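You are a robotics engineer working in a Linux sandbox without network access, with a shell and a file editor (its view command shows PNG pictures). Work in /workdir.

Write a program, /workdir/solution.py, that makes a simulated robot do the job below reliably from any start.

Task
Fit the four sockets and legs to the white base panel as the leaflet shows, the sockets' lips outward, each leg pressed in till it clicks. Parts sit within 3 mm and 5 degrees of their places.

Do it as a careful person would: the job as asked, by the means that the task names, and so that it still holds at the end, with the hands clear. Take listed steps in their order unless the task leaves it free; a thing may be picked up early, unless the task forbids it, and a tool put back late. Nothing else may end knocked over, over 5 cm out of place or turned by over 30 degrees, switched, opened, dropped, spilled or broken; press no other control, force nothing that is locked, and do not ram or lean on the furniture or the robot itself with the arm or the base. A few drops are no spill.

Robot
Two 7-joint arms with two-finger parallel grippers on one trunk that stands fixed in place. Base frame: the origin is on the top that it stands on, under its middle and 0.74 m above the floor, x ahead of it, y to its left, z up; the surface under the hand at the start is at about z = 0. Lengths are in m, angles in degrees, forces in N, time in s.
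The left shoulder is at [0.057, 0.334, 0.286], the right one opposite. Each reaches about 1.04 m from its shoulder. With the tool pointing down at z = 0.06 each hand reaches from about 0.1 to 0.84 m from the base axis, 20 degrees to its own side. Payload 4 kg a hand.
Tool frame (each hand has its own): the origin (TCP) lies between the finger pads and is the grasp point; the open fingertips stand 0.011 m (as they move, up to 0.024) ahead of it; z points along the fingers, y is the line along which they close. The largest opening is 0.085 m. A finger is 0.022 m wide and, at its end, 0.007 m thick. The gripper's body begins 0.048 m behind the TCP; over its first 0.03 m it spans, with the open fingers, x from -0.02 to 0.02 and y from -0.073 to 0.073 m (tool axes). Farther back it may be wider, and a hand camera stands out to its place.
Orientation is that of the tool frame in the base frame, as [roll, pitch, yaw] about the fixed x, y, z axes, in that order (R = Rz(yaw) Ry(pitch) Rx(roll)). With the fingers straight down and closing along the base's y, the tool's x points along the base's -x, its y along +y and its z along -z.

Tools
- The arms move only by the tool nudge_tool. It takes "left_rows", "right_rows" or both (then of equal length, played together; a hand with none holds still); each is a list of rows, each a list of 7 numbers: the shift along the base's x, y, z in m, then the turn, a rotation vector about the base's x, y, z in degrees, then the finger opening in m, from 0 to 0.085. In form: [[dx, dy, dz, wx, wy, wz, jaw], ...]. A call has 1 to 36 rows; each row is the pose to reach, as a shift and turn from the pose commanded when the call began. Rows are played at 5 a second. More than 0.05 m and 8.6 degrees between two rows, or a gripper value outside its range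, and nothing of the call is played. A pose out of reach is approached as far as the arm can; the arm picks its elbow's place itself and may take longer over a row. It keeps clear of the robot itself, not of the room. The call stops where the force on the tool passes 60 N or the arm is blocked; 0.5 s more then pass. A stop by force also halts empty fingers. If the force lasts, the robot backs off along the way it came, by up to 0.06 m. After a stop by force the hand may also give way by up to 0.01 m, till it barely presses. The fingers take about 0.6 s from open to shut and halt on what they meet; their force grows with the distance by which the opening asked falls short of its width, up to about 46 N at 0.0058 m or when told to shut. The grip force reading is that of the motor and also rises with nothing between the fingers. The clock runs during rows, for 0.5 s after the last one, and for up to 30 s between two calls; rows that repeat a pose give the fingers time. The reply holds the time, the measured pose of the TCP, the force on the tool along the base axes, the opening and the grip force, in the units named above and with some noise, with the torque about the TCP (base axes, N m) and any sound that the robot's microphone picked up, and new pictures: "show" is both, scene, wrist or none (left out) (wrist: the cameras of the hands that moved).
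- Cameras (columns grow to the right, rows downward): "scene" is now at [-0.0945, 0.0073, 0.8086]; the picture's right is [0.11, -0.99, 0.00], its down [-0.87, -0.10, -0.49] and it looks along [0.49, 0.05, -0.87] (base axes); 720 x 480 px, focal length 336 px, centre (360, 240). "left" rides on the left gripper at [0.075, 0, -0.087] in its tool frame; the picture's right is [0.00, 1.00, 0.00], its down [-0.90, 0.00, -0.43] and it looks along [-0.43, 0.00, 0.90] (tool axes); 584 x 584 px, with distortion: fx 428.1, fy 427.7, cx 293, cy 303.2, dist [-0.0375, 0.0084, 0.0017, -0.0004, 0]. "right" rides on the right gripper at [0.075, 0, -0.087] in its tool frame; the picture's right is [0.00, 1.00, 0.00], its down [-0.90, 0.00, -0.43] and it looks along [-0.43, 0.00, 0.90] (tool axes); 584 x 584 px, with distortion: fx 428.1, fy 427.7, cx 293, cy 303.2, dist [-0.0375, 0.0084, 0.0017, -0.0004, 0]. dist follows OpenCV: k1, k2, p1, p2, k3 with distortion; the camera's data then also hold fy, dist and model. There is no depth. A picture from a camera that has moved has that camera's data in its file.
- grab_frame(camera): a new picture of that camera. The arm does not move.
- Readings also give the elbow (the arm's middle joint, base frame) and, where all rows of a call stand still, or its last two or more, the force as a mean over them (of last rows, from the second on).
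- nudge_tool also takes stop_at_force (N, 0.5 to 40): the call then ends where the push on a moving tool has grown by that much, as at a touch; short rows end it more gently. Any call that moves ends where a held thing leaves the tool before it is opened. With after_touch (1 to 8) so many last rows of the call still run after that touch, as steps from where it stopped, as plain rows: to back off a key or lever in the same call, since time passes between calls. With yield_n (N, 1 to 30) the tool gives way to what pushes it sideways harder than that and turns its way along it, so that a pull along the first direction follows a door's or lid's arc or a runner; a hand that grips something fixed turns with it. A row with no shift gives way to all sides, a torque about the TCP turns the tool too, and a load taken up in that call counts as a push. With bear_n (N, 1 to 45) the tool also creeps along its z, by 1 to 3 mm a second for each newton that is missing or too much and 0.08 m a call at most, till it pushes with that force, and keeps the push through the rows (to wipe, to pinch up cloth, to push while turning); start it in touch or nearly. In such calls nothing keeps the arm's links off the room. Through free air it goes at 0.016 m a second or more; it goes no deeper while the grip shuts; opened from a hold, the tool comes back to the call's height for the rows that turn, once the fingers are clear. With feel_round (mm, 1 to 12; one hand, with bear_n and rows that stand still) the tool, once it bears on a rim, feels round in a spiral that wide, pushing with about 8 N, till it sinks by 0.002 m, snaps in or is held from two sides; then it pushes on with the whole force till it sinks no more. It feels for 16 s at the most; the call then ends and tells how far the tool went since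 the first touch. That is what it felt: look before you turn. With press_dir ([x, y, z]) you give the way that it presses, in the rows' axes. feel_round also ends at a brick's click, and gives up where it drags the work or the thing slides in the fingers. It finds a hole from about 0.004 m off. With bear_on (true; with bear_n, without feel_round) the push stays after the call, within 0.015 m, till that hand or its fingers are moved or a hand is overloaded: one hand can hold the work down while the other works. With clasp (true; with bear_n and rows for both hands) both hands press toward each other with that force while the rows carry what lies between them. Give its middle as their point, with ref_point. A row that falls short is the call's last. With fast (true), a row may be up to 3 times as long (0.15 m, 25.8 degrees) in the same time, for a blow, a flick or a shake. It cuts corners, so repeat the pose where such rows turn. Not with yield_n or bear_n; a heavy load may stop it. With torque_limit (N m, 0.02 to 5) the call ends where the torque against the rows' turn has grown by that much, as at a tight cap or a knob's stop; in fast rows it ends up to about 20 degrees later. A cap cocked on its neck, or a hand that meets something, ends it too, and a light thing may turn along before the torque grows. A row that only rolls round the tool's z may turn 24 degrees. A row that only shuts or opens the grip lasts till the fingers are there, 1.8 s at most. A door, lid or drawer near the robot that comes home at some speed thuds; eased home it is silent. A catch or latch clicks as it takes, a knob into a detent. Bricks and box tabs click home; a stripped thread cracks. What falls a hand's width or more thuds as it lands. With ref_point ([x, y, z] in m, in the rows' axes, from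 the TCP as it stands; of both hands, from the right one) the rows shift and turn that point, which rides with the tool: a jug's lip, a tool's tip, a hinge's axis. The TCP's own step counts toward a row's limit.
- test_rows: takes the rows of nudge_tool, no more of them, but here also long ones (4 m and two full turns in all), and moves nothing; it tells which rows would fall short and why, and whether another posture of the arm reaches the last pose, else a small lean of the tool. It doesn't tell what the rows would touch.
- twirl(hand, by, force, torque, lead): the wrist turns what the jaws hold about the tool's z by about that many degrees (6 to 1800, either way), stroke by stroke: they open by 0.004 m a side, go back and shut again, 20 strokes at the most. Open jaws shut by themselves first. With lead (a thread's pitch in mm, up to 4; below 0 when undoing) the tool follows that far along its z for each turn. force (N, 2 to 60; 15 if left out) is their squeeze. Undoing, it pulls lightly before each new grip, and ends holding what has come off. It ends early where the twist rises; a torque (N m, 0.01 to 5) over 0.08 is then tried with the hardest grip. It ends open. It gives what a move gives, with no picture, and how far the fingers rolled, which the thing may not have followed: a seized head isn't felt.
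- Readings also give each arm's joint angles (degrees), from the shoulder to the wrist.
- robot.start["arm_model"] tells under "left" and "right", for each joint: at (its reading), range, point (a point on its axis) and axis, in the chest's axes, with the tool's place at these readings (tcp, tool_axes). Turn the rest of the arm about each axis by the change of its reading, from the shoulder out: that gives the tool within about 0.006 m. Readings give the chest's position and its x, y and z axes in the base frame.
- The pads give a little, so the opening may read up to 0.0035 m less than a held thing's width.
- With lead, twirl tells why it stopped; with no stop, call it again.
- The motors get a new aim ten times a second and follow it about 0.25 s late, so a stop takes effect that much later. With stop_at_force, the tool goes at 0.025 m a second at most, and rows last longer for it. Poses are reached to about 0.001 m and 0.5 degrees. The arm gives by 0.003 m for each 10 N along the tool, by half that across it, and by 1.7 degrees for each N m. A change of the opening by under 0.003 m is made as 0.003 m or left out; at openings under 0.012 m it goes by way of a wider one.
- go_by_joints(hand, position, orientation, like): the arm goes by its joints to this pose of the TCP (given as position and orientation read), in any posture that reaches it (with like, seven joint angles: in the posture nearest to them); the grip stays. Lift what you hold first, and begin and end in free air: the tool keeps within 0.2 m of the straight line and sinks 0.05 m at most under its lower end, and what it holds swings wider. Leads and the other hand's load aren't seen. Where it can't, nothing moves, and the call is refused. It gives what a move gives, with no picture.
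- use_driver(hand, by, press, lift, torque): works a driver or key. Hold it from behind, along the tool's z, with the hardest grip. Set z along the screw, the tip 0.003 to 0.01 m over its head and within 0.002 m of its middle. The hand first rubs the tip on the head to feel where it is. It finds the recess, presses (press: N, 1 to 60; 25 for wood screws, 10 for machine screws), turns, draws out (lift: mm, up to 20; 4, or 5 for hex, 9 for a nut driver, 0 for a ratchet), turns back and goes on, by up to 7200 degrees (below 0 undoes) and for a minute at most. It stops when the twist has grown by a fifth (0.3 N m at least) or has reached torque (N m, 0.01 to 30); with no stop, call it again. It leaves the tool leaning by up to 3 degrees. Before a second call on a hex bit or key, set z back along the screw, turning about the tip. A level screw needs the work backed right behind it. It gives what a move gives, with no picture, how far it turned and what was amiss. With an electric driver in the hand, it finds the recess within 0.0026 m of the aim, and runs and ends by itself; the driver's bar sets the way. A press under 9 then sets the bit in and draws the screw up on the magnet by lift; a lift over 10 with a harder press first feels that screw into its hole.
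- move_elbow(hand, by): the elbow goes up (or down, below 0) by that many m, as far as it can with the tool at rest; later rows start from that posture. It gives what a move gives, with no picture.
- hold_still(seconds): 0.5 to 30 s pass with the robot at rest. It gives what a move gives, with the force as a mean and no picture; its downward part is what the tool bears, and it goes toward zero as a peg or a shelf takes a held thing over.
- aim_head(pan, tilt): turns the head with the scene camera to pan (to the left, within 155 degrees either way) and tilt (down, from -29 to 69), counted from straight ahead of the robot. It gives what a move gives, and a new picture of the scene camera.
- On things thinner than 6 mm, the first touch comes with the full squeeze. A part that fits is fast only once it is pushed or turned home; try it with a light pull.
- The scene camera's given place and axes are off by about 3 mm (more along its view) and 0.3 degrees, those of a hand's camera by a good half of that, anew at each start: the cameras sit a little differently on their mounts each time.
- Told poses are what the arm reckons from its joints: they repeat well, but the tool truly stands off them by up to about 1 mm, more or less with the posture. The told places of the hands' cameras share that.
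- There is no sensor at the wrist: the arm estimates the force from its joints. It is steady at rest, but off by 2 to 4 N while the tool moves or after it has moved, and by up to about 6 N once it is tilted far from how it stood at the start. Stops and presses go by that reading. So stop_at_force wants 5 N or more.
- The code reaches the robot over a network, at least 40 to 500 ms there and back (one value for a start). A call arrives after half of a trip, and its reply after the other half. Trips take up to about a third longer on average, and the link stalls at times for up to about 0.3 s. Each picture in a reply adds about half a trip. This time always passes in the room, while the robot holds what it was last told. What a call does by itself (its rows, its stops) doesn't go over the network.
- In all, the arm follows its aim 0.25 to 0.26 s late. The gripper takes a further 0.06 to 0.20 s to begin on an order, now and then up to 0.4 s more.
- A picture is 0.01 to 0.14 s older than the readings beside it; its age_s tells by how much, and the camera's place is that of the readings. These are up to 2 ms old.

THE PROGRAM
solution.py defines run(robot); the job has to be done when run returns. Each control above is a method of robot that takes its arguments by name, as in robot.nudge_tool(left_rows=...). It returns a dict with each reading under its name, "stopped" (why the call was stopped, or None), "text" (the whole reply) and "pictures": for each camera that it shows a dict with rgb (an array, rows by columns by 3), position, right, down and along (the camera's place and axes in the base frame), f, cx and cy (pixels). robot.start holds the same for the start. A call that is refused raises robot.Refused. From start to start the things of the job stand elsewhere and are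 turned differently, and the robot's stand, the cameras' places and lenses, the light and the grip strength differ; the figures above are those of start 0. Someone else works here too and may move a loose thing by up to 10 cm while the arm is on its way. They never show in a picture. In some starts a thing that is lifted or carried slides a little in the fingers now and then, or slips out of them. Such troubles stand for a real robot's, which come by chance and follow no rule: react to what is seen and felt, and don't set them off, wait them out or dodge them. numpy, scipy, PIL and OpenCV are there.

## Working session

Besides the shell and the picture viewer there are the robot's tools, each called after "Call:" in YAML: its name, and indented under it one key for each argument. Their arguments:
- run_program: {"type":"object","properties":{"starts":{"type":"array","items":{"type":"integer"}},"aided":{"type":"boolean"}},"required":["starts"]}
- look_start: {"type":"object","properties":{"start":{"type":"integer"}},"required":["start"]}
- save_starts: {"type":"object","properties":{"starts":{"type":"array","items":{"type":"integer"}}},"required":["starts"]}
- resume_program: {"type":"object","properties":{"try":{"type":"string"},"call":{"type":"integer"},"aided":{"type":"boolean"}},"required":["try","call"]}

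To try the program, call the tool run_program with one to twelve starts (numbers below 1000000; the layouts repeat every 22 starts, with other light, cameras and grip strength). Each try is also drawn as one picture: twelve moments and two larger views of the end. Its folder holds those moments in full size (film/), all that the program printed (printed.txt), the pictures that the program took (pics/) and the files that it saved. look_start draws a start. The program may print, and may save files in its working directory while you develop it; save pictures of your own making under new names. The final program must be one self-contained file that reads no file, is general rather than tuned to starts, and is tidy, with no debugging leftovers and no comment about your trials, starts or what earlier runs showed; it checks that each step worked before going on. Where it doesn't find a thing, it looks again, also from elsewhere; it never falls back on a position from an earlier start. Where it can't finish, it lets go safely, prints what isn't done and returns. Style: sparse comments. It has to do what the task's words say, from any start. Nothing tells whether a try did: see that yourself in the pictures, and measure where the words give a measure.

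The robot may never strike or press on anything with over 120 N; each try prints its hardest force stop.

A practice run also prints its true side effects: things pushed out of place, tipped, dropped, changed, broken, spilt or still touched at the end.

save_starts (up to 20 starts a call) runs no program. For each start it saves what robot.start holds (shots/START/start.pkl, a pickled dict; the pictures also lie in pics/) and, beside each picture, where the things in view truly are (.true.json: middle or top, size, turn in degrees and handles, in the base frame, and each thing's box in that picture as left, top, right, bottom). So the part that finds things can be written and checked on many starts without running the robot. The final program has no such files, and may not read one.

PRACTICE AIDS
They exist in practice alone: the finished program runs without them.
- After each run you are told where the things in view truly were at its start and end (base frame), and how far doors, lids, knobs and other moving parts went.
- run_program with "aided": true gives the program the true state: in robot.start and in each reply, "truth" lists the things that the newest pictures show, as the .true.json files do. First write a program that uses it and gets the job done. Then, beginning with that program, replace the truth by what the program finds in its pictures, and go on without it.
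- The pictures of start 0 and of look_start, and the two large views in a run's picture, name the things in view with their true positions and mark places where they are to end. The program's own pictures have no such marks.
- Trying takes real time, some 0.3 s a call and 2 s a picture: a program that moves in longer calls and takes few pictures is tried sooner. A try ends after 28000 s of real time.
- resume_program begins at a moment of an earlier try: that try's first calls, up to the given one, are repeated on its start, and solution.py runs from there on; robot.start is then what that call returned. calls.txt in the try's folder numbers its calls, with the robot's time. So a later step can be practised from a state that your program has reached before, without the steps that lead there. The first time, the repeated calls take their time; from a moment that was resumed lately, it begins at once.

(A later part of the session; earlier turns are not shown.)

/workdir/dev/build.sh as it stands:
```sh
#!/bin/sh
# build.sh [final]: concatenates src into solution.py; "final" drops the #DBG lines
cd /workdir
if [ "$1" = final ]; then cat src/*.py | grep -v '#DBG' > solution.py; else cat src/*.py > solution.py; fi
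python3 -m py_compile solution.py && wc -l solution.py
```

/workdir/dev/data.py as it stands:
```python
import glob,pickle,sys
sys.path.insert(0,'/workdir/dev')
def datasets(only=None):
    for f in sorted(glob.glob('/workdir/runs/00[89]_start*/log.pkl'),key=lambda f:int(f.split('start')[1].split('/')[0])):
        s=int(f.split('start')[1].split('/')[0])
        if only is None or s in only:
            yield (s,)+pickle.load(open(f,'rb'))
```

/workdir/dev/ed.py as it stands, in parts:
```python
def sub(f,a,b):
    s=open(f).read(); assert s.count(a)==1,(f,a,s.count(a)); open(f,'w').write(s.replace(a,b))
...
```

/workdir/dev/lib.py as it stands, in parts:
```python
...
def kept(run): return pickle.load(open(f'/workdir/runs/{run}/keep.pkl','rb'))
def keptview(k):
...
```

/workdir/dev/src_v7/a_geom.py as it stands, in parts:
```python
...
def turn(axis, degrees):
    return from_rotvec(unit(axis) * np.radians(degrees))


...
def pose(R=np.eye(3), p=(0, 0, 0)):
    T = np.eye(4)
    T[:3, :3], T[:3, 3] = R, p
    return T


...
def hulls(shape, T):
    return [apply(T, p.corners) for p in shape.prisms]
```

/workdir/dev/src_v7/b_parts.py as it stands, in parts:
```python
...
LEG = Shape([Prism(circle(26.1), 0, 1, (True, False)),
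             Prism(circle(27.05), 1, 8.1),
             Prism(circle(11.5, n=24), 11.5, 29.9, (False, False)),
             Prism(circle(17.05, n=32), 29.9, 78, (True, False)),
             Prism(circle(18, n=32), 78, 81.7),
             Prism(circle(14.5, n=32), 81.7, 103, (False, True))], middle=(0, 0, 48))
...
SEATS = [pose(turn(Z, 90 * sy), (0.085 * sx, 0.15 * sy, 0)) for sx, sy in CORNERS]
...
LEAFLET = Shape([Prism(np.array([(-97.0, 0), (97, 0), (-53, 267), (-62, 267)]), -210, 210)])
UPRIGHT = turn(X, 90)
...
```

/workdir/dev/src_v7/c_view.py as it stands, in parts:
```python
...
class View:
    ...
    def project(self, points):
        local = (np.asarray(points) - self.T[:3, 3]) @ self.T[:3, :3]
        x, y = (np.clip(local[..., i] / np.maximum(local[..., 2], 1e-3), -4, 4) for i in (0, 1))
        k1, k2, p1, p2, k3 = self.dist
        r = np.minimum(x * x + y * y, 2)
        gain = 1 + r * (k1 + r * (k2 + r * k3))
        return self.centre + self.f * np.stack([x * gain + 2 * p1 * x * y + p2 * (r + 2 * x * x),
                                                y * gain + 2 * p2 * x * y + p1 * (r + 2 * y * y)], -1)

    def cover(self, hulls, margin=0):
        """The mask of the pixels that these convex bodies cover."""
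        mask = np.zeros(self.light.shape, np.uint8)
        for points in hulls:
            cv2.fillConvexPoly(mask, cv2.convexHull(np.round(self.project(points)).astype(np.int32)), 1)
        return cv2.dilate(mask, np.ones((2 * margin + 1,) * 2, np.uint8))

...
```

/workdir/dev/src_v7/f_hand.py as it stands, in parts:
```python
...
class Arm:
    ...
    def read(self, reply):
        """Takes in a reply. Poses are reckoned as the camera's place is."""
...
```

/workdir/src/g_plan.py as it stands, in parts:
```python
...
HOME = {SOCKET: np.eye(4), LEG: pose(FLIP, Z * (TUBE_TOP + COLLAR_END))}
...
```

View /workdir/v/a.png

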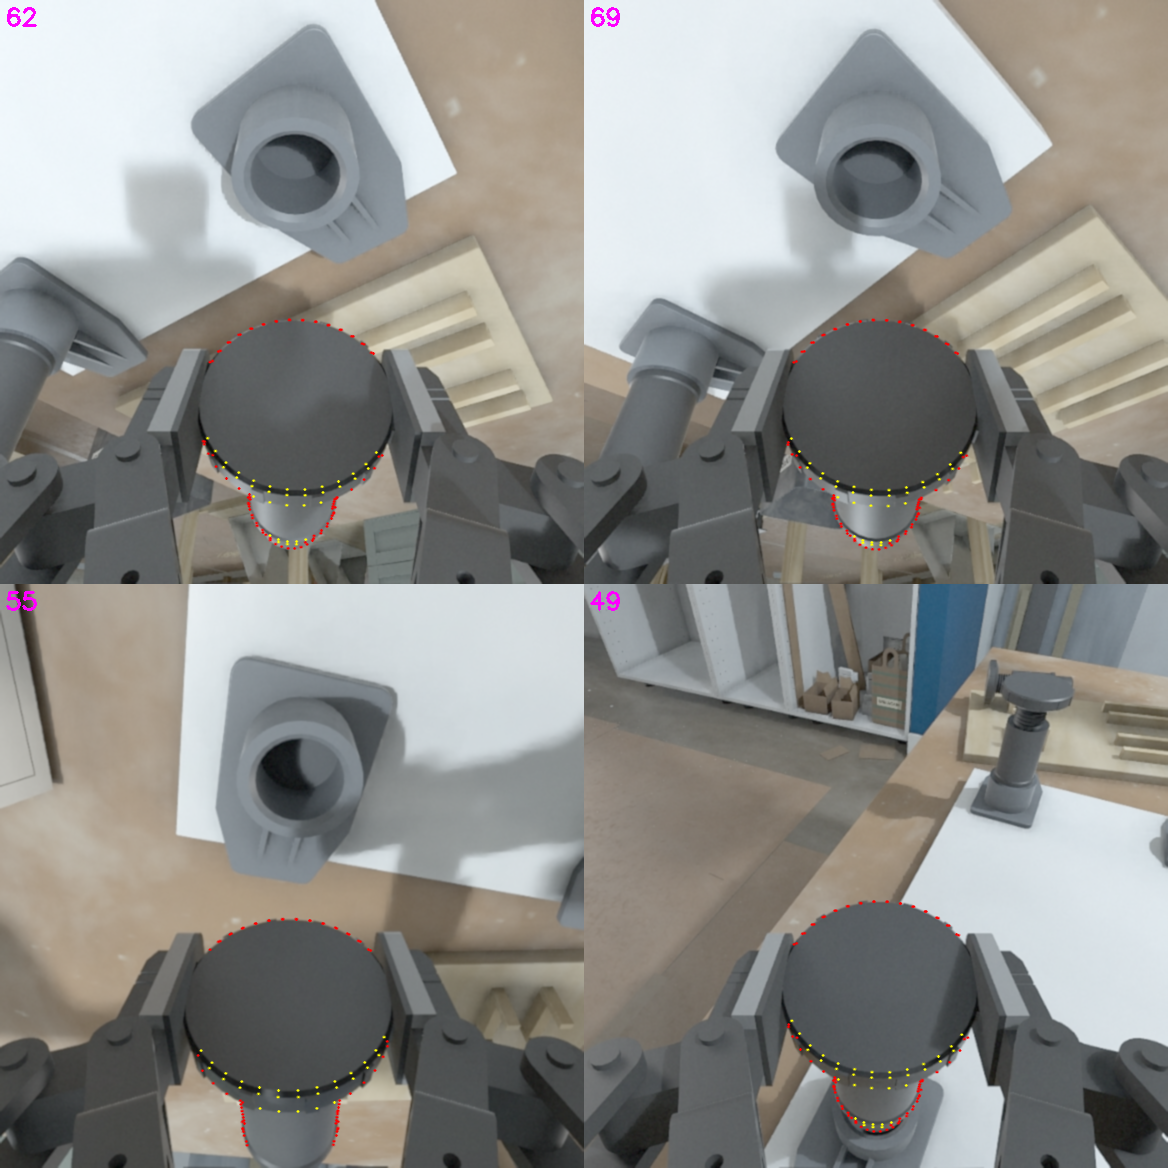

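```bash
cd /workdir; cat dev/ed.py; cat > /tmp/t1.py <<'EOF'
exec(open('/workdir/dev/lib.py').read())
K=kept('028_start1100'); v=keptview(K[62])
for seat in range(4):
    T=v.panel@SEATS[seat]@HOME[LEG]
    d=np.concatenate([(h-v.T[:3,3])@v.T[:3,2] for h in hulls(LEG,T)])
    print(seat,'depth',d.min().round(3),d.max().round(3),'cover',v.cover(hulls(LEG,T)).mean().round(2))
EOF
python3 /tmp/t1.py; grep -n "def hulls" -A4 src/*.py; grep -n "def fingers" -A12 src/*.py; grep -n "\.project(" src/*.py
```

```text
def sub(f,a,b):
    s=open(f).read(); assert s.count(a)==1,(f,a,s.count(a)); open(f,'w').write(s.replace(a,b))
def between(f,a,b,new):
    s=open(f).read(); i=s.index(a); j=s.index(b,i) if b else len(s); open(f,'w').write(s[:i]+new+s[j:])
G,P,C,D,E,F,PL,J=['/workdir/src/'+n+'.py' for n in 'a_geom b_parts c_view d_find e_arm f_hand g_plan h_job'.split()]
0 depth 0.067 0.167 cover 0.17
1 depth 0.139 0.239 cover 0.02
2 depth -0.112 -0.012 cover 0.0
3 depth -0.04 0.06 cover 0.0
src/a_geom.py:183:def hulls(shape, T):
src/a_geom.py-184-    return [apply(T, p.corners) for p in shape.prisms]
src/a_geom.py-185-
src/a_geom.py-186-
src/e_arm.py:13:def fingers(gap):
src/e_arm.py-14-    """Boxes around the pads and the links behind them, in the tool frame."""
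src/e_arm.py-15-    half, end = gap / 2, tip(gap)
src/e_arm.py-16-    return [np.array([(x, side * y, z) for x in (-wide, wide) for y, z in section])
src/e_arm.py-17-            for side in (-1, 1)
src/e_arm.py-18-            for wide, section in ((0.011, [(half, end), (half + 0.007, end), (half, end - 0.038),
src/e_arm.py-19-                                           (half + 0.017, end - 0.034)]),
src/e_arm.py-20-                                  (0.019, [(half + 0.004, end - 0.036), (half + 0.029, end - 0.044),
src/e_arm.py-21-                                           (0.012, -0.07), (max(half + 0.03, 0.055), -0.07)]))]
src/e_arm.py-22-
src/e_arm.py-23-
src/e_arm.py-24-def downward(twist):
src/e_arm.py-25-    """Fingers straight down, with the camera's side toward the heading twist."""
src/c_view.py:59:            cv2.fillConvexPoly(mask, cv2.convexHull(np.round(self.project(points)).astype(np.int32)), 1)
src/c_view.py:79:        pixels, ahead, aside = self.project(np.array([points, points + along * 1e-4, points + across * 1e-4]))
src/d_find.py:52:        at = view.project(point + u[..., None] * frame[:, 0] + v[..., None] * frame[:, 1])
src/d_find.py:94:        at = view.project(grid)
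src/d_find.py:187:    views = sorted((v for v in views if v.shows(v.project(probe)).sum() > 4),
src/d_find.py:188:                   key=lambda v: -v.shows(v.project(probe)).sum() + np.linalg.norm(v.T[:3, 3] - point))[:3]
```

```bash
cd /workdir; grep -n "LEAFLET" src/b_parts.py src/d_find.py; cat >> /tmp/t1.py <<'EOF'
for yaw in (2,92):
    T=pose(turn(Z,yaw),(0.172,0.011,0))
    d=np.concatenate([(h-v.T[:3,3])@v.T[:3,2] for h in hulls(LEAFLET,T)])
    print('leaflet depth',d.min().round(3),d.max().round(3),'cover',v.cover(hulls(LEAFLET,T)).mean().round(2), v.project(hulls(LEAFLET,T)[0]).round())
EOF
python3 /tmp/t1.py; sed -n 1,230p src/d_find.py
```

```text
src/b_parts.py:32:LEAFLET = Shape([Prism(np.array([(-97.0, 0), (97, 0), (-53, 267), (-62, 267)]), -210, 210)])
src/d_find.py:135:    corners = LEAFLET.corners
0 depth 0.067 0.167 cover 0.17
1 depth 0.139 0.239 cover 0.02
2 depth -0.112 -0.012 cover 0.0
3 depth -0.04 0.06 cover 0.0
leaflet depth -0.182 0.279 cover 0.0 [[  949. -1310.]
 [  325.  -440.]
 [  726.   -81.]
 [  743.   -92.]
 [ 1905. -1307.]
 [ 1905. -1307.]
 [ 1952.  1962.]
 [ 1952.  1962.]]
leaflet depth -0.294 0.204 cover 0.0 [[  443. -1312.]
 [  595.  -365.]
 [ 1905. -1307.]
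 [ 1905. -1307.]
 [ 1905. -1307.]
 [ 1905. -1307.]
 [ 1905. -1307.]
 [ 1905. -1307.]]


# ---------------------------------------------------------------- finding things

LYING = (0.02, 0.02, 1e-5, 1e-5, 1e-5, 0.2)
CONVINCING = {SOCKET: 0.3, LEG: 0.2, PANEL: 0.25}
SURE = {SOCKET: 0.42, LEG: 0.3}
FAINT = {SOCKET: 0.18, LEG: 0.12}


class Patterns:
    """A shape's edges and silhouette from all sides, for a coarse search."""
    CELL, HALF, BINS, SLIDE = 3 * MM, 21, 8, 8

    def __init__(self, shape, directions):
        self.shape, self.turns = shape, []
        grid = np.mgrid[-self.HALF:self.HALF + 1:2, -self.HALF:self.HALF + 1:2].reshape(2, -1).T * self.CELL
        rows = []
        for direction in directions:
            R, eye = swing(direction, -Z), shape.middle + 0.45 * direction
            points, across, _ = shape.edges(eye)
            local = (points - eye) @ R.T
            flat = (local[:, :2] * 0.45 / local[:, 2:])[::2]
            slant = np.arctan2(*(across[::2] @ R.T)[:, 1::-1].T)
            rays = shape.middle + np.c_[grid, np.zeros(len(grid))] @ R
            inside = np.any([np.less(*p.span(eye, rays)) for p in shape.prisms], 0)
            grown = cv2.dilate(inside.reshape(self.HALF + 1, -1).astype(np.uint8), np.ones((3, 3)))
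            around = (grown.ravel() > 0) & ~inside
            weights = np.r_[np.full(len(flat), 1 / len(flat)), np.full(inside.sum(), 0.7 / inside.sum()),
                            np.full(around.sum(), -0.5 / around.sum())]
            for spin in np.arange(0, 360, 12):
                S = turn(Z, spin)
                cells = np.round(np.r_[flat, grid[inside], grid[around]] @ S[:2, :2].T / self.CELL).astype(int)
                cells = np.clip(cells + self.HALF, 0, 2 * self.HALF)
                layer = np.full(len(cells), self.BINS)
                layer[:len(flat)] = np.round((slant + np.radians(spin)) / np.pi * self.BINS) % self.BINS
                rows.append((np.ravel_multi_index((layer, cells[:, 1], cells[:, 0]), self.window()), weights))
                self.turns.append(S @ R)
        columns, weights = (np.concatenate(part) for part in zip(*rows))
        self.matrix = sparse.csr_matrix((weights.astype(np.float32), columns,
                                         np.cumsum([0] + [len(r[0]) for r in rows])),
                                        shape=(len(rows), np.prod(self.window())))

    def window(self):
        return self.BINS + 1, 2 * self.HALF + 1, 2 * self.HALF + 1

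    def guesses(self, view, point, count):
        """The likeliest poses of the shape near the point."""
        frame = swing(Z, unit(point - view.T[:3, 3]))
        size = 2 * (self.HALF + self.SLIDE) + 1
        v, u = (np.mgrid[:3 * size, :3 * size] - (3 * size - 1) / 2) * self.CELL / 3
        at = view.project(point + u[..., None] * frame[:, 0] + v[..., None] * frame[:, 1])
        clear = sample(view.clear, at, cv2.BORDER_CONSTANT)
        grey = sample(view.grey, at) * clear + 0.4 * (1 - clear)
        layers = cv2.GaussianBlur(np.dstack([np.log(sample(view.light, at) + 20), 0.4 * grey]), (0, 0), 0.8)
        gx, gy = (cv2.Sobel(layers, cv2.CV_32F, dx, 1 - dx) / 8 for dx in (1, 0))
        near_grey = cv2.dilate(grey, np.ones((3, 3))) * clear
        maps = []
        for a in np.arange(self.BINS) * np.pi / self.BINS:
            c, s = float(np.cos(a)), float(np.sin(a))
            edge = np.maximum(np.abs(gx * c + gy * s) - 1.2 * np.abs(gy * c - gx * s) - 0.004, 0).sum(2)
            edge = cv2.dilate(edge / (edge + 0.025) * near_grey, np.ones((3, 3)))
            maps.append(cv2.GaussianBlur(edge, (0, 0), 1.2))
        maps = np.array(maps + [grey], np.float32)[:, 1::3, 1::3]
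        slides = np.lib.stride_tricks.sliding_window_view(maps, (2 * self.SLIDE + 1,) * 2, (1, 2))
        scores = self.matrix @ slides.reshape(self.matrix.shape[1], -1)
        found = []
        for i in np.argsort(-scores.max(1))[:40 * count]:
            dv, du = (np.array(divmod(scores[i].argmax(), 2 * self.SLIDE + 1)) - self.SLIDE) * self.CELL
            R = frame @ self.turns[i]
            T = pose(R, point + du * frame[:, 0] + dv * frame[:, 1] - R @ self.shape.middle)
            if len(found) < count and all(unlike(self.shape, T, other)[1] > 25 for other in found):
                found.append(T)
        return found


def unlike(shape, A, B):
    """Distance and angle between two poses of a part; a leg's spin doesn't count."""
    distance = np.linalg.norm(apply(A, shape.middle) - apply(B, shape.middle))
    return distance, angle(A[:3, 2], B[:3, 2]) if shape is LEG else apart(A, B)[1]


def all_patterns():
    k = np.arange(160) + 0.5
    z, around = 1 - k / 80, k * np.pi * (3 - np.sqrt(5))
    sphere = np.c_[np.sqrt(1 - z * z) * np.cos(around), np.sqrt(1 - z * z) * np.sin(around), z]
    return [Patterns(SOCKET, sphere), Patterns(LEG, [turn(Y, a) @ Z for a in range(5, 180, 10)])]


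def mosaic(views, layer, grid):
    """Each view's layer on the grid of points; NaN where the view doesn't show it."""
    found = []
    for view in views:
        at = view.project(grid)
        found.append(np.where(sample(view.clear, at, cv2.BORDER_CONSTANT) > 0.5, sample(layer(view), at), np.nan))
    return np.array(found)


def level_grid(x0, x1, y0, y1, z, cell):
    x, y = np.mgrid[x0:x1:cell, y0:y1:cell]
    return np.dstack([x, y, np.full(x.shape, z)])


def table_blueness(views, side):
    grid = level_grid(0.3, 0.66, *sorted((0.24 * side, 0.56 * side)), 0, 4 * MM)
    return np.nanmedian(mosaic(views, lambda v: v.blueness, grid))


def find_panel(views):
    cell = 5 * MM
    grid = level_grid(0.24, 0.9, -0.45, 0.45, PANEL_TOP, cell)
    white = mosaic(views, lambda v: 0.5 * (v.white + v.grey), grid)
    seen = np.isfinite(white).sum(0)
    white = (np.nansum(white - 0.5, 0) / np.maximum(seen, 1)).astype(np.float32)
    offsets = level_grid(-0.25, 0.251, -0.27, 0.271, 0, cell)
    best = -np.inf, None
    for yaw in range(-40, 41, 2):
        beyond = (np.abs(offsets @ turn(Z, yaw))[..., :2] - PANEL.corners[:, :2].max(0)).max(2)
        kernel = (beyond < 0) * (1.0 + (beyond > -0.02)) - 2.0 * ((beyond > 0) & (beyond < 0.02))
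        scores = cv2.filter2D(white, -1, kernel.astype(np.float32), borderType=cv2.BORDER_CONSTANT)
        if scores.max() > best[0]:
            best = scores.max(), pose(turn(Z, yaw), grid[np.unravel_index(scores.argmax(), scores.shape)])
    return fit(PANEL, best[1], views, (12, 8, 5, 3, 2), LYING)


def best_panel(views, guesses):
    """The panel's pose that the views bear out best, from the guesses and from a search."""
    fits = [fit(PANEL, T, views, (15, 10, 6, 4, 2, 1.5), LYING) for T in guesses + [find_panel(views)]]
    return max(fits, key=lambda T: support(PANEL, T, views))


def find_leaflet(view, panel):
    """The stand's pose, from the pale area that its sheet and its base cover in the scene picture."""
    pale = (ramp(view.blueness - view.brown, 0.05, 0.2) - 0.5) * (1 - view.cover(hulls(PANEL, panel)))
    corners = LEAFLET.corners

    def place(x):
        return pose(turn(Z, x[2] * 250) @ UPRIGHT, (x[0], x[1], 0))

    def misfit(x):
        T = place(x)
        return -(pale * view.cover([apply(T, corners[[0, 1, 4, 5]]), apply(T, corners[[1, 2, 5, 6]])])).sum()

    x = np.array([panel[0, 3] - 0.3, panel[1, 3], 0])
    for step in (0.016, 0.016, 0.016, 0.008, 0.008, 0.004, 0.004):
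        x = min((x + step * np.array(d) - step for d in np.ndindex(3, 3, 3)), key=misfit)
    return place(x)


def boards_under(legs):
    """Legs that lie side by side in their cradles tell where their board is."""
    cradled = [T for T in legs if abs(T[2, 3] - 0.041) < 0.006 and abs(T[2, 2]) < 0.1]
    pairs = [(A + B) / 2 for i, A in enumerate(cradled) for B in cradled[:i] if abs(apart(A, B)[0] - 0.09) < 0.01]
    return [pose(turn(Z, heading(-T[:3, 2])), apply(T, 0.1225 * Z) * [1, 1, 0]) for T in pairs]


def rate(shape, T, views):
    """Edge support, lessened where the silhouette doesn't stand out or the part couldn't lie so."""
    inside, around = np.zeros(2), np.zeros(2)
    for view in views:
        body = view.cover(hulls(shape, T))
        for total, mask in ((inside, body), (around, cv2.dilate(body, np.ones((13, 13), np.uint8)) - body)):
            where = (mask > 0) & (view.clear > 0)
            total += view.grey[where].sum(), where.sum() + 1
    filled, lowest = inside[0] / inside[1], apply(T, shape.corners)[:, 2].min()
    return (support(shape, T, views) * ramp(filled, 0.3, 0.8) * ramp(filled - around[0] / around[1], 0.1, 0.4)
            * ramp(lowest, -0.012, -0.005) * ramp(-lowest, -0.07, -0.05))


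def variants(shape, T):
    """Poses like T: tipped a little and, for a socket, lying flat either way up."""
    tipped = [pose(turn(axis, 12) @ T[:3, :3], T[:3, 3]) for axis in (X, -X, Y, -Y)]
    flat = [pose(turn(Z, heading(T[:3, 0])) @ R, T[:3, 3]) for R in (np.eye(3), FLIP)]
    return [T] + tipped + flat * (shape is SOCKET)


def identify(patterns, views, point):
    """The best-rated part near the point: (rating, shape, pose)."""
    def rated(shape, T, reaches):
        T = fit(shape, T, views, reaches)
        return rate(shape, T, views), shape, T

    def best(tried):
        return max(tried, key=lambda t: t[0])

    probe = point + np.c_[circle(0.04, n=8), np.zeros(8)]
    views = sorted((v for v in views if v.shows(v.project(probe)).sum() > 4),
                   key=lambda v: -v.shows(v.project(probe)).sum() + np.linalg.norm(v.T[:3, 3] - point))[:3]
    if not views:
        return 0, SOCKET, pose(p=point)
    guesses = [(kind.shape, fit(kind.shape, T, [lead], (5, 4), (0.006,) * 3 + (0.3,) * 3))
               for lead in views[:2] for kind in patterns
               for T in kind.guesses(lead, point, 4 if kind.shape is SOCKET else 2)]
    rating, shape, T = best(rated(shape, T, (7, 5, 3, 2)) for shape, T in guesses)
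    if 0.1 < rating < SURE[shape]:
        rating, shape, T = best(rated(shape, U, (6, 4, 3, 2, 2)) for U in variants(shape, T))
    return rated(shape, T, (3, 2, 1.5, 1))


def stands_alone(shape, T, things):
    return all(np.linalg.norm(apply(T, shape.middle) - apply(U, other.middle)) > 0.025 for other, U in things)


def find_parts(patterns, views, bounds, known):
    """What may be sockets and legs within the bounds, other than the known ones, as (rating, shape, pose)."""
    grid = level_grid(bounds[0] - 0.08, bounds[1] + 0.08, bounds[2] - 0.08, bounds[3] + 0.08, 0.03, 4 * MM)
    untried = np.zeros(grid.shape[:2])
    untried[20:-20, 20:-20] = 1
    known, found = list(known), []
    for _ in range(24):
        bodies = [h for shape, T in known for h in hulls(shape, T)]
        grey = mosaic(views, lambda v: v.grey * (1 - v.cover(bodies, 2)), grid)
        seen = np.isfinite(grey).sum(0)
        grey = np.where(seen > 0, 0.5 * np.nansum(grey, 0) / np.maximum(seen, 1)
                        + 0.5 * np.nan_to_num(grey, nan=1).min(0), 0).astype(np.float32)
        grey -= cv2.morphologyEx(grey, cv2.MORPH_OPEN, np.ones((21, 21)))
        blobs = (cv2.GaussianBlur(grey, (0, 0), 4) - 0.5 * cv2.GaussianBlur(grey, (0, 0), 12)) * untried
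        if blobs.max() < 0.2:
            break
        point = grid[np.unravel_index(blobs.argmax(), blobs.shape)]
        rating, shape, T = identify(patterns, views, point)
        dbg('seed', point[:2], 'blob %.2f rating %.2f' % (blobs.max(), rating), NAMES.get(shape), quiet=True)  #DBG
        untried *= np.linalg.norm(grid - point, axis=2) > 0.025
        if rating > 0.06 and stands_alone(shape, T, known):
            found.append((rating, shape, T))
            if rating > CONVINCING[shape]:
                known.append((shape, T))
    return found
```

```bash
cd /workdir; cat > /tmp/t1.py <<'EOF'
exec(open('/workdir/dev/lib.py').read())
K=kept('028_start1100')
for i in (62,69,55):
    v=keptview(K[i])
    T=pose(turn(Z,2)@UPRIGHT,(0.172,0.011,0))
    d=np.concatenate([(h-v.T[:3,3])@v.T[:3,2] for h in hulls(LEAFLET,T)])
    print(i,'leaflet depth',d.min().round(3),d.max().round(3),'cover',v.cover(hulls(LEAFLET,T)).mean().round(2))
    t=time.time(); [v.cover(hulls(LEAFLET,T)) for _ in range(20)]; print((time.time()-t)/20)
    t=time.time(); [v.cover(hulls(LEG,v.held[1])) for _ in range(20)]; print((time.time()-t)/20, v.cover(hulls(LEG,v.held[1])).sum(), v.clear.sum())
EOF
python3 /tmp/t1.py; cat > /tmp/e.py <<'EOF'
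exec(open('/workdir/dev/ed.py').read())
sub(C,'''        for points in hulls:
            cv2.fillConvexPoly(mask, cv2.convexHull(np.round(self.project(points)).astype(np.int32)), 1)
''','''        for points in filter(len, map(self.ahead, hulls)):
            cv2.fillConvexPoly(mask, cv2.convexHull(np.round(self.project(points)).astype(np.int32)), 1)
''')
sub(C,'''    def cover(self, hulls, margin=0):
''','''    def ahead(self, points):
        """Points that span as much of a convex body as lies in front of the camera."""
        depth = (points - self.T[:3, 3]) @ self.T[:3, 2] - 0.02
        front, back = depth > 0, depth <= 0
        share = depth[front, None] / (depth[front, None] - depth[back])
        cuts = points[front, None] + share[..., None] * (points[back] - points[front, None])
        return np.vstack([points[front], cuts.reshape(-1, 3)])

    def cover(self, hulls, margin=0):
''')
sub(C,'1e-3), -4, 4) for i in (0, 1))','1e-3), -30, 30) for i in (0, 1))')
EOF
python3 /tmp/e.py; echo after; python3 /tmp/t1.py
```

```text
62 leaflet depth -0.328 0.169 cover 0.52
9.783506393432618e-05
0.0003201723098754883 32400 256596.0
69 leaflet depth -0.321 0.148 cover 0.52
9.742975234985351e-05
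0.00030966997146606443 32532 256650.0
55 leaflet depth -0.292 0.194 cover 0.01
8.400678634643555e-05
0.00031359195709228515 37804 256413.0
after
62 leaflet depth -0.328 0.169 cover 0.0
0.00016980171203613282
0.0004771709442138672 32400 256596.0
69 leaflet depth -0.321 0.148 cover 0.0
0.00012716054916381836
0.0004815340042114258 32532 256650.0
55 leaflet depth -0.292 0.194 cover 0.02
0.0001263856887817383
0.0004729151725769043 37804 256413.0
```

```bash
cd /workdir; dev/build.sh
```

```text
1729 solution.py
```

Call:
run_program:
  starts: [1100,1108,1101,1102,1104,1106,1107,1109,1111,1112]

```text
start 1100: the program ran to its end; ended at 501 s after 167 calls; force stops 0; side effects: none; picture: runs/029_start1100/film.png
truly, at the start (base frame, m): cabinet base panel middle [0.465, 0.0, 0.009], turned 90.0 degrees; leg socket middle [0.46, -0.445, 0.034], turned 35.0 degrees; leg socket middle [0.346, -0.291, 0.021], turned 19.0 degrees; leg socket middle [0.422, 0.269, 0.035], turned -128.0 degrees; leg socket middle [0.364, 0.43, 0.03], turned -111.0 degrees; plinth leg middle [0.579, -0.383, 0.041], turned 103.0 degrees; plinth leg middle [0.558, -0.296, 0.041], turned 103.0 degrees; plinth leg middle [0.55, 0.295, 0.041], turned 90.0 degrees; plinth leg middle [0.55, 0.385, 0.041], turned 90.0 degrees; leg parts board middle [0.48, 0.34, 0.02], turned 90.0 degrees; leg parts board middle [0.5, -0.355, 0.02], turned 103.0 degrees; leg leaflet middle [0.172, 0.011, 0.133], turned 92.0 degrees
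truly, at the end (base frame, m): cabinet base panel middle [0.465, 0.0, 0.009], turned 90.0 degrees; leg socket middle [0.55, -0.166, 0.028], turned -90.0 degrees; leg socket middle [0.38, -0.166, 0.028], turned -90.0 degrees; leg socket middle [0.38, 0.166, 0.028], turned 90.0 degrees; leg socket middle [0.55, 0.167, 0.028], turned 90.0 degrees; plinth leg middle [0.38, -0.15, 0.079], turned -180.0 degrees; plinth leg middle [0.55, -0.15, 0.079], turned 156.0 degrees; plinth leg middle [0.55, 0.15, 0.079], turned 24.0 degrees; plinth leg middle [0.38, 0.15, 0.079], turned -37.0 degrees; leg parts board middle [0.5, -0.355, 0.02], turned 103.0 degrees; leg parts board middle [0.48, 0.34, 0.02], turned 90.0 degrees
Done: four sockets and four legs are in.

start 1108: the program ran to its end; ended at 499 s after 180 calls; force stops 0; side effects: none; picture: runs/029_start1108/film.png
truly, at the start (base frame, m): cabinet base panel middle [0.467, 0.006, 0.009], turned 88.0 degrees; leg socket middle [0.431, -0.475, 0.022], turned 87.0 degrees; leg socket middle [0.356, -0.249, 0.021], turned -117.0 degrees; leg socket middle [0.427, 0.49, 0.021], turned 53.0 degrees; leg socket middle [0.622, 0.095, 0.021], turned -94.0 degrees; plinth leg middle [0.581, -0.397, 0.041], turned 89.0 degrees; plinth leg middle [0.582, -0.307, 0.041], turned 89.0 degrees; plinth leg middle [0.572, 0.291, 0.041], turned 89.0 degrees; plinth leg middle [0.573, 0.381, 0.041], turned 89.0 degrees; leg leaflet middle [0.172, -0.022, 0.133], turned 86.0 degrees; leg parts board middle [0.503, 0.337, 0.02], turned 89.0 degrees; leg parts board middle [0.511, -0.351, 0.02], turned 89.0 degrees
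truly, at the end (base frame, m): cabinet base panel middle [0.467, 0.006, 0.009], turned 88.0 degrees; leg socket middle [0.546, -0.164, 0.028], turned -92.0 degrees; leg socket middle [0.376, -0.158, 0.028], turned -92.0 degrees; leg socket middle [0.388, 0.175, 0.028], turned 88.0 degrees; leg socket middle [0.558, 0.169, 0.028], turned 88.0 degrees; plinth leg middle [0.377, -0.141, 0.079], turned -170.0 degrees; plinth leg middle [0.547, -0.147, 0.079], turned -170.0 degrees; plinth leg middle [0.558, 0.153, 0.079], turned 34.0 degrees; plinth leg middle [0.387, 0.159, 0.079], turned -50.0 degrees; leg parts board middle [0.511, -0.351, 0.02], turned 89.0 degrees; leg parts board middle [0.503, 0.337, 0.02], turned 89.0 degrees
Done: four sockets and four legs are in.

start 1101: the program ran to its end; ended at 657 s after 210 calls; force stops 0; side effects: none; picture: runs/029_start1101/film.png
truly, at the start (base frame, m): cabinet base panel middle [0.466, 0.005, 0.009], turned 92.0 degrees; leg socket middle [0.366, -0.448, 0.031], turned 58.0 degrees; leg socket middle [0.44, -0.27, 0.03], turned -70.0 degrees; leg socket middle [0.348, 0.301, 0.03], turned 48.0 degrees; leg socket middle [0.466, 0.465, 0.021], turned 137.0 degrees; plinth leg middle [0.539, -0.408, 0.041], turned 88.0 degrees; plinth leg middle [0.542, -0.318, 0.041], turned 88.0 degrees; plinth leg middle [0.56, 0.287, 0.041], turned 85.0 degrees; plinth leg middle [0.569, 0.376, 0.041], turned 85.0 degrees; leg parts board middle [0.471, -0.361, 0.02], turned 88.0 degrees; leg leaflet middle [0.155, 0.002, 0.133], turned 90.0 degrees; leg parts board middle [0.495, 0.338, 0.02], turned 85.0 degrees
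truly, at the end (base frame, m): cabinet base panel middle [0.466, 0.006, 0.009], turned 92.0 degrees; leg socket middle [0.556, -0.158, 0.028], turned -88.0 degrees; leg socket middle [0.385, -0.163, 0.028], turned -88.0 degrees; leg socket middle [0.377, 0.17, 0.028], turned 92.0 degrees; leg socket middle [0.547, 0.174, 0.028], turned 92.0 degrees; plinth leg middle [0.385, -0.147, 0.079], turned -126.0 degrees; plinth leg middle [0.555, -0.142, 0.079], turned 69.0 degrees; plinth leg middle [0.547, 0.158, 0.079], turned 25.0 degrees; plinth leg middle [0.377, 0.153, 0.079], turned -10.0 degrees; leg parts board middle [0.471, -0.361, 0.02], turned 88.0 degrees; leg parts board middle [0.495, 0.338, 0.02], turned 85.0 degrees
Trouble: the leg left the fingers
Trouble: the leg left the fingers
Done: four sockets and four legs are in.

start 1102: the program ran to its end; ended at 464 s after 173 calls; force stops 0; side effects: none; picture: runs/029_start1102/film.png
truly, at the start (base frame, m): cabinet base panel middle [0.479, 0.014, 0.009], turned 84.0 degrees; leg socket middle [0.481, -0.497, 0.022], turned 96.0 degrees; leg socket middle [0.323, -0.422, 0.024], turned 169.0 degrees; leg socket middle [0.438, 0.469, 0.021], turned -3.0 degrees; leg socket middle [0.328, 0.312, 0.025], turned -136.0 degrees; plinth leg middle [0.569, -0.383, 0.041], turned 110.0 degrees; plinth leg middle [0.538, -0.298, 0.041], turned 110.0 degrees; plinth leg middle [0.55, 0.295, 0.041], turned 90.0 degrees; plinth leg middle [0.55, 0.385, 0.041], turned 90.0 degrees; leg parts board middle [0.488, -0.365, 0.02], turned 110.0 degrees; leg leaflet middle [0.18, -0.01, 0.133], turned 87.0 degrees; leg parts board middle [0.48, 0.34, 0.02], turned 90.0 degrees
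truly, at the end (base frame, m): cabinet base panel middle [0.479, 0.014, 0.009], turned 84.0 degrees; leg socket middle [0.548, -0.16, 0.028], turned -96.0 degrees; leg socket middle [0.378, -0.144, 0.028], turned -96.0 degrees; leg socket middle [0.41, 0.188, 0.028], turned 84.0 degrees; leg socket middle [0.579, 0.171, 0.028], turned 84.0 degrees; plinth leg middle [0.38, -0.127, 0.079], turned -174.0 degrees; plinth leg middle [0.549, -0.144, 0.079], turned 162.0 degrees; plinth leg middle [0.578, 0.155, 0.079], turned 19.0 degrees; plinth leg middle [0.409, 0.171, 0.079], turned 6.0 degrees; leg parts board middle [0.488, -0.365, 0.02], turned 110.0 degrees; leg parts board middle [0.48, 0.34, 0.02], turned 90.0 degrees
Done: four sockets and four legs are in.

start 1104: the program ran to its end; ended at 463 s after 165 calls; force stops 0; side effects: none; picture: runs/029_start1104/film.png
truly, at the start (base frame, m): cabinet base panel middle [0.467, 0.013, 0.009], turned 92.0 degrees; leg socket middle [0.432, -0.208, 0.021], turned 179.0 degrees; leg socket middle [0.343, -0.493, 0.021], turned -130.0 degrees; leg socket middle [0.517, 0.477, 0.021], turned 165.0 degrees; leg socket middle [0.406, 0.313, 0.035], turned 106.0 degrees; plinth leg middle [0.524, -0.392, 0.041], turned 91.0 degrees; plinth leg middle [0.523, -0.302, 0.041], turned 91.0 degrees; plinth leg middle [0.569, 0.282, 0.041], turned 90.0 degrees; plinth leg middle [0.569, 0.372, 0.041], turned 90.0 degrees; leg parts board middle [0.499, 0.327, 0.02], turned 90.0 degrees; leg parts board middle [0.453, -0.348, 0.02], turned 91.0 degrees; leg leaflet middle [0.178, -0.023, 0.133], turned 92.0 degrees
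truly, at the end (base frame, m): cabinet base panel middle [0.467, 0.013, 0.009], turned 92.0 degrees; leg socket middle [0.387, -0.156, 0.028], turned -88.0 degrees; leg socket middle [0.557, -0.151, 0.028], turned -88.0 degrees; leg socket middle [0.547, 0.181, 0.028], turned 91.0 degrees; leg socket middle [0.377, 0.177, 0.028], turned 92.0 degrees; plinth leg middle [0.387, -0.14, 0.079], turned -178.0 degrees; plinth leg middle [0.557, -0.135, 0.079], turned 158.0 degrees; plinth leg middle [0.548, 0.165, 0.079], turned 25.0 degrees; plinth leg middle [0.378, 0.16, 0.079], turned -10.0 degrees; leg parts board middle [0.453, -0.348, 0.02], turned 91.0 degrees; leg parts board middle [0.499, 0.327, 0.02], turned 90.0 degrees
Done: four sockets and four legs are in.

start 1106: the program ran to its end; ended at 756 s after 243 calls; force stops 0; side effects: none; picture: runs/029_start1106/film.png
truly, at the start (base frame, m): cabinet base panel middle [0.475, -0.017, 0.009], turned 94.0 degrees; leg socket middle [0.336, -0.419, 0.023], turned -152.0 degrees; leg socket middle [0.445, -0.254, 0.025], turned -143.0 degrees; leg socket middle [0.369, 0.446, 0.021], turned 175.0 degrees; leg socket middle [0.637, 0.156, 0.021], turned -49.0 degrees; plinth leg middle [0.584, -0.396, 0.041], turned 94.0 degrees; plinth leg middle [0.579, -0.306, 0.041], turned 94.0 degrees; plinth leg middle [0.547, 0.293, 0.041], turned 97.0 degrees; plinth leg middle [0.537, 0.382, 0.041], turned 97.0 degrees; leg parts board middle [0.512, -0.355, 0.02], turned 94.0 degrees; leg parts board middle [0.473, 0.33, 0.02], turned 97.0 degrees; leg leaflet middle [0.176, -0.01, 0.133], turned 93.0 degrees
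truly, at the end (base frame, m): cabinet base panel middle [0.475, -0.017, 0.009], turned 94.0 degrees; leg socket middle [0.571, -0.177, 0.028], turned -86.0 degrees; leg socket middle [0.401, -0.188, 0.028], turned -86.0 degrees; leg socket middle [0.38, 0.144, 0.028], turned 94.0 degrees; leg socket middle [0.55, 0.154, 0.028], turned 93.0 degrees; plinth leg middle [0.4, -0.172, 0.079], turned -165.0 degrees; plinth leg middle [0.57, -0.161, 0.079], turned -176.0 degrees; plinth leg middle [0.381, 0.127, 0.079], turned -11.0 degrees; plinth leg middle [0.551, 0.138, 0.079], turned 16.0 degrees; leg parts board middle [0.512, -0.355, 0.02], turned 94.0 degrees; leg parts board middle [0.473, 0.33, 0.02], turned 97.0 degrees
Trouble: the leg left the fingers
Trouble: the leg left the fingers
Done: four sockets and four legs are in.

start 1107: the program ran to its end; ended at 537 s after 191 calls; force stops 0; side effects: none; picture: runs/029_start1107/film.png
truly, at the start (base frame, m): cabinet base panel middle [0.465, 0.0, 0.009], turned 90.0 degrees; leg socket middle [0.365, -0.413, 0.035], turned -145.0 degrees; leg socket middle [0.376, -0.264, 0.031], turned -65.0 degrees; leg socket middle [0.329, 0.292, 0.029], turned 84.0 degrees; leg socket middle [0.534, 0.224, 0.025], turned 5.0 degrees; plinth leg middle [0.553, -0.399, 0.041], turned 88.0 degrees; plinth leg middle [0.556, -0.309, 0.041], turned 88.0 degrees; plinth leg middle [0.55, 0.295, 0.041], turned 90.0 degrees; plinth leg middle [0.55, 0.385, 0.041], turned 90.0 degrees; leg parts board middle [0.485, -0.352, 0.02], turned 88.0 degrees; leg parts board middle [0.48, 0.34, 0.02], turned 90.0 degrees; leg leaflet middle [0.155, -0.014, 0.133], turned 90.0 degrees
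truly, at the end (base frame, m): cabinet base panel middle [0.465, 0.0, 0.009], turned 90.0 degrees; leg socket middle [0.55, -0.167, 0.028], turned -90.0 degrees; leg socket middle [0.38, -0.167, 0.028], turned -90.0 degrees; leg socket middle [0.38, 0.166, 0.028], turned 90.0 degrees; leg socket middle [0.55, 0.166, 0.028], turned 90.0 degrees; plinth leg middle [0.38, -0.15, 0.079], turned -180.0 degrees; plinth leg middle [0.55, -0.15, 0.079], turned 156.0 degrees; plinth leg middle [0.55, 0.15, 0.079], turned 24.0 degrees; plinth leg middle [0.38, 0.15, 0.079], turned 0.0 degrees; leg parts board middle [0.485, -0.352, 0.02], turned 88.0 degrees; leg parts board middle [0.48, 0.34, 0.02], turned 90.0 degrees
Done: four sockets and four legs are in.

start 1109: the program ran to its end; ended at 531 s after 185 calls; force stops 0; side effects: none; picture: runs/029_start1109/film.png
truly, at the start (base frame, m): cabinet base panel middle [0.493, 0.02, 0.009], turned 94.0 degrees; leg socket middle [0.447, -0.493, 0.021], turned -74.0 degrees; leg socket middle [0.34, -0.286, 0.03], turned -59.0 degrees; leg socket middle [0.648, 0.144, 0.021], turned 106.0 degrees; leg socket middle [0.43, 0.228, 0.031], turned -38.0 degrees; plinth leg middle [0.55, -0.385, 0.041], turned 90.0 degrees; plinth leg middle [0.55, -0.295, 0.041], turned 90.0 degrees; plinth leg middle [0.55, 0.295, 0.041], turned 90.0 degrees; plinth leg middle [0.55, 0.385, 0.041], turned 90.0 degrees; leg parts board middle [0.48, 0.34, 0.02], turned 90.0 degrees; leg leaflet middle [0.175, -0.001, 0.133], turned 92.0 degrees; leg parts board middle [0.48, -0.34, 0.02], turned 90.0 degrees
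truly, at the end (base frame, m): cabinet base panel middle [0.493, 0.02, 0.009], turned 94.0 degrees; leg socket middle [0.421, -0.153, 0.028], turned -86.0 degrees; leg socket middle [0.591, -0.14, 0.028], turned -86.0 degrees; leg socket middle [0.565, 0.192, 0.028], turned 94.0 degrees; leg socket middle [0.396, 0.179, 0.028], turned 94.0 degrees; plinth leg middle [0.397, 0.163, 0.079], turned 172.0 degrees; plinth leg middle [0.59, -0.123, 0.079], turned 160.0 degrees; plinth leg middle [0.42, -0.136, 0.079], turned -149.0 degrees; plinth leg middle [0.567, 0.176, 0.079], turned 16.0 degrees; leg parts board middle [0.48, 0.34, 0.02], turned 90.0 degrees; leg parts board middle [0.48, -0.34, 0.02], turned 90.0 degrees
Done: four sockets and four legs are in.

start 1111: the program ran to its end; ended at 518 s after 177 calls; force stops 0; side effects: none; picture: runs/029_start1111/film.png
truly, at the start (base frame, m): cabinet base panel middle [0.454, 0.005, 0.009], turned 88.0 degrees; leg socket middle [0.342, -0.477, 0.021], turned 103.0 degrees; leg socket middle [0.412, -0.284, 0.034], turned 131.0 degrees; leg socket middle [0.63, 0.184, 0.021], turned -64.0 degrees; leg socket middle [0.385, 0.461, 0.021], turned -9.0 degrees; plinth leg middle [0.548, -0.388, 0.041], turned 98.0 degrees; plinth leg middle [0.535, -0.298, 0.041], turned 98.0 degrees; plinth leg middle [0.549, 0.289, 0.041], turned 89.0 degrees; plinth leg middle [0.551, 0.379, 0.041], turned 89.0 degrees; leg parts board middle [0.48, 0.336, 0.02], turned 89.0 degrees; leg parts board middle [0.472, -0.353, 0.02], turned 98.0 degrees; leg leaflet middle [0.184, -0.008, 0.133], turned 94.0 degrees
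truly, at the end (base frame, m): cabinet base panel middle [0.454, 0.005, 0.009], turned 88.0 degrees; leg socket middle [0.533, -0.164, 0.028], turned -92.0 degrees; leg socket middle [0.363, -0.158, 0.028], turned -92.0 degrees; leg socket middle [0.545, 0.169, 0.028], turned 88.0 degrees; leg socket middle [0.375, 0.175, 0.028], turned 88.0 degrees; plinth leg middle [0.364, -0.141, 0.079], turned -170.0 degrees; plinth leg middle [0.534, -0.147, 0.079], turned 153.0 degrees; plinth leg middle [0.544, 0.152, 0.079], turned 22.0 degrees; plinth leg middle [0.374, 0.159, 0.079], turned -2.0 degrees; leg parts board middle [0.472, -0.353, 0.02], turned 98.0 degrees; leg parts board middle [0.48, 0.336, 0.02], turned 89.0 degrees
Done: four sockets and four legs are in.

start 1112: the program ran to its end; ended at 601 s after 217 calls; force stops 0; side effects: none; picture: runs/029_start1112/film.png
truly, at the start (base frame, m): cabinet base panel middle [0.491, 0.03, 0.009], turned 91.0 degrees; leg socket middle [0.404, -0.48, 0.021], turned -9.0 degrees; leg socket middle [0.369, -0.265, 0.034], turned 47.0 degrees; leg socket middle [0.555, 0.487, 0.021], turned 153.0 degrees; leg socket middle [0.412, 0.398, 0.035], turned -52.0 degrees; plinth leg middle [0.55, -0.385, 0.041], turned 90.0 degrees; plinth leg middle [0.55, -0.295, 0.041], turned 90.0 degrees; plinth leg middle [0.545, 0.294, 0.041], turned 90.0 degrees; plinth leg middle [0.544, 0.384, 0.041], turned 90.0 degrees; leg parts board middle [0.475, 0.338, 0.02], turned 90.0 degrees; leg leaflet middle [0.163, 0.026, 0.133], turned 91.0 degrees; leg parts board middle [0.48, -0.34, 0.02], turned 90.0 degrees
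truly, at the end (base frame, m): cabinet base panel middle [0.491, 0.03, 0.009], turned 91.0 degrees; leg socket middle [0.579, -0.135, 0.028], turned -89.0 degrees; leg socket middle [0.409, -0.138, 0.028], turned -89.0 degrees; leg socket middle [0.573, 0.198, 0.028], turned 91.0 degrees; leg socket middle [0.403, 0.195, 0.028], turned 91.0 degrees; plinth leg middle [0.408, -0.122, 0.079], turned -179.0 degrees; plinth leg middle [0.579, -0.119, 0.079], turned 157.0 degrees; plinth leg middle [0.574, 0.181, 0.079], turned 26.0 degrees; plinth leg middle [0.403, 0.178, 0.079], turned 7.0 degrees; leg parts board middle [0.477, 0.339, 0.02], turned 91.0 degrees; leg parts board middle [0.48, -0.34, 0.02], turned 90.0 degrees
Trouble: the leg left the fingers
Trouble: the leg left the fingers
Done: four sockets and four legs are in.
```

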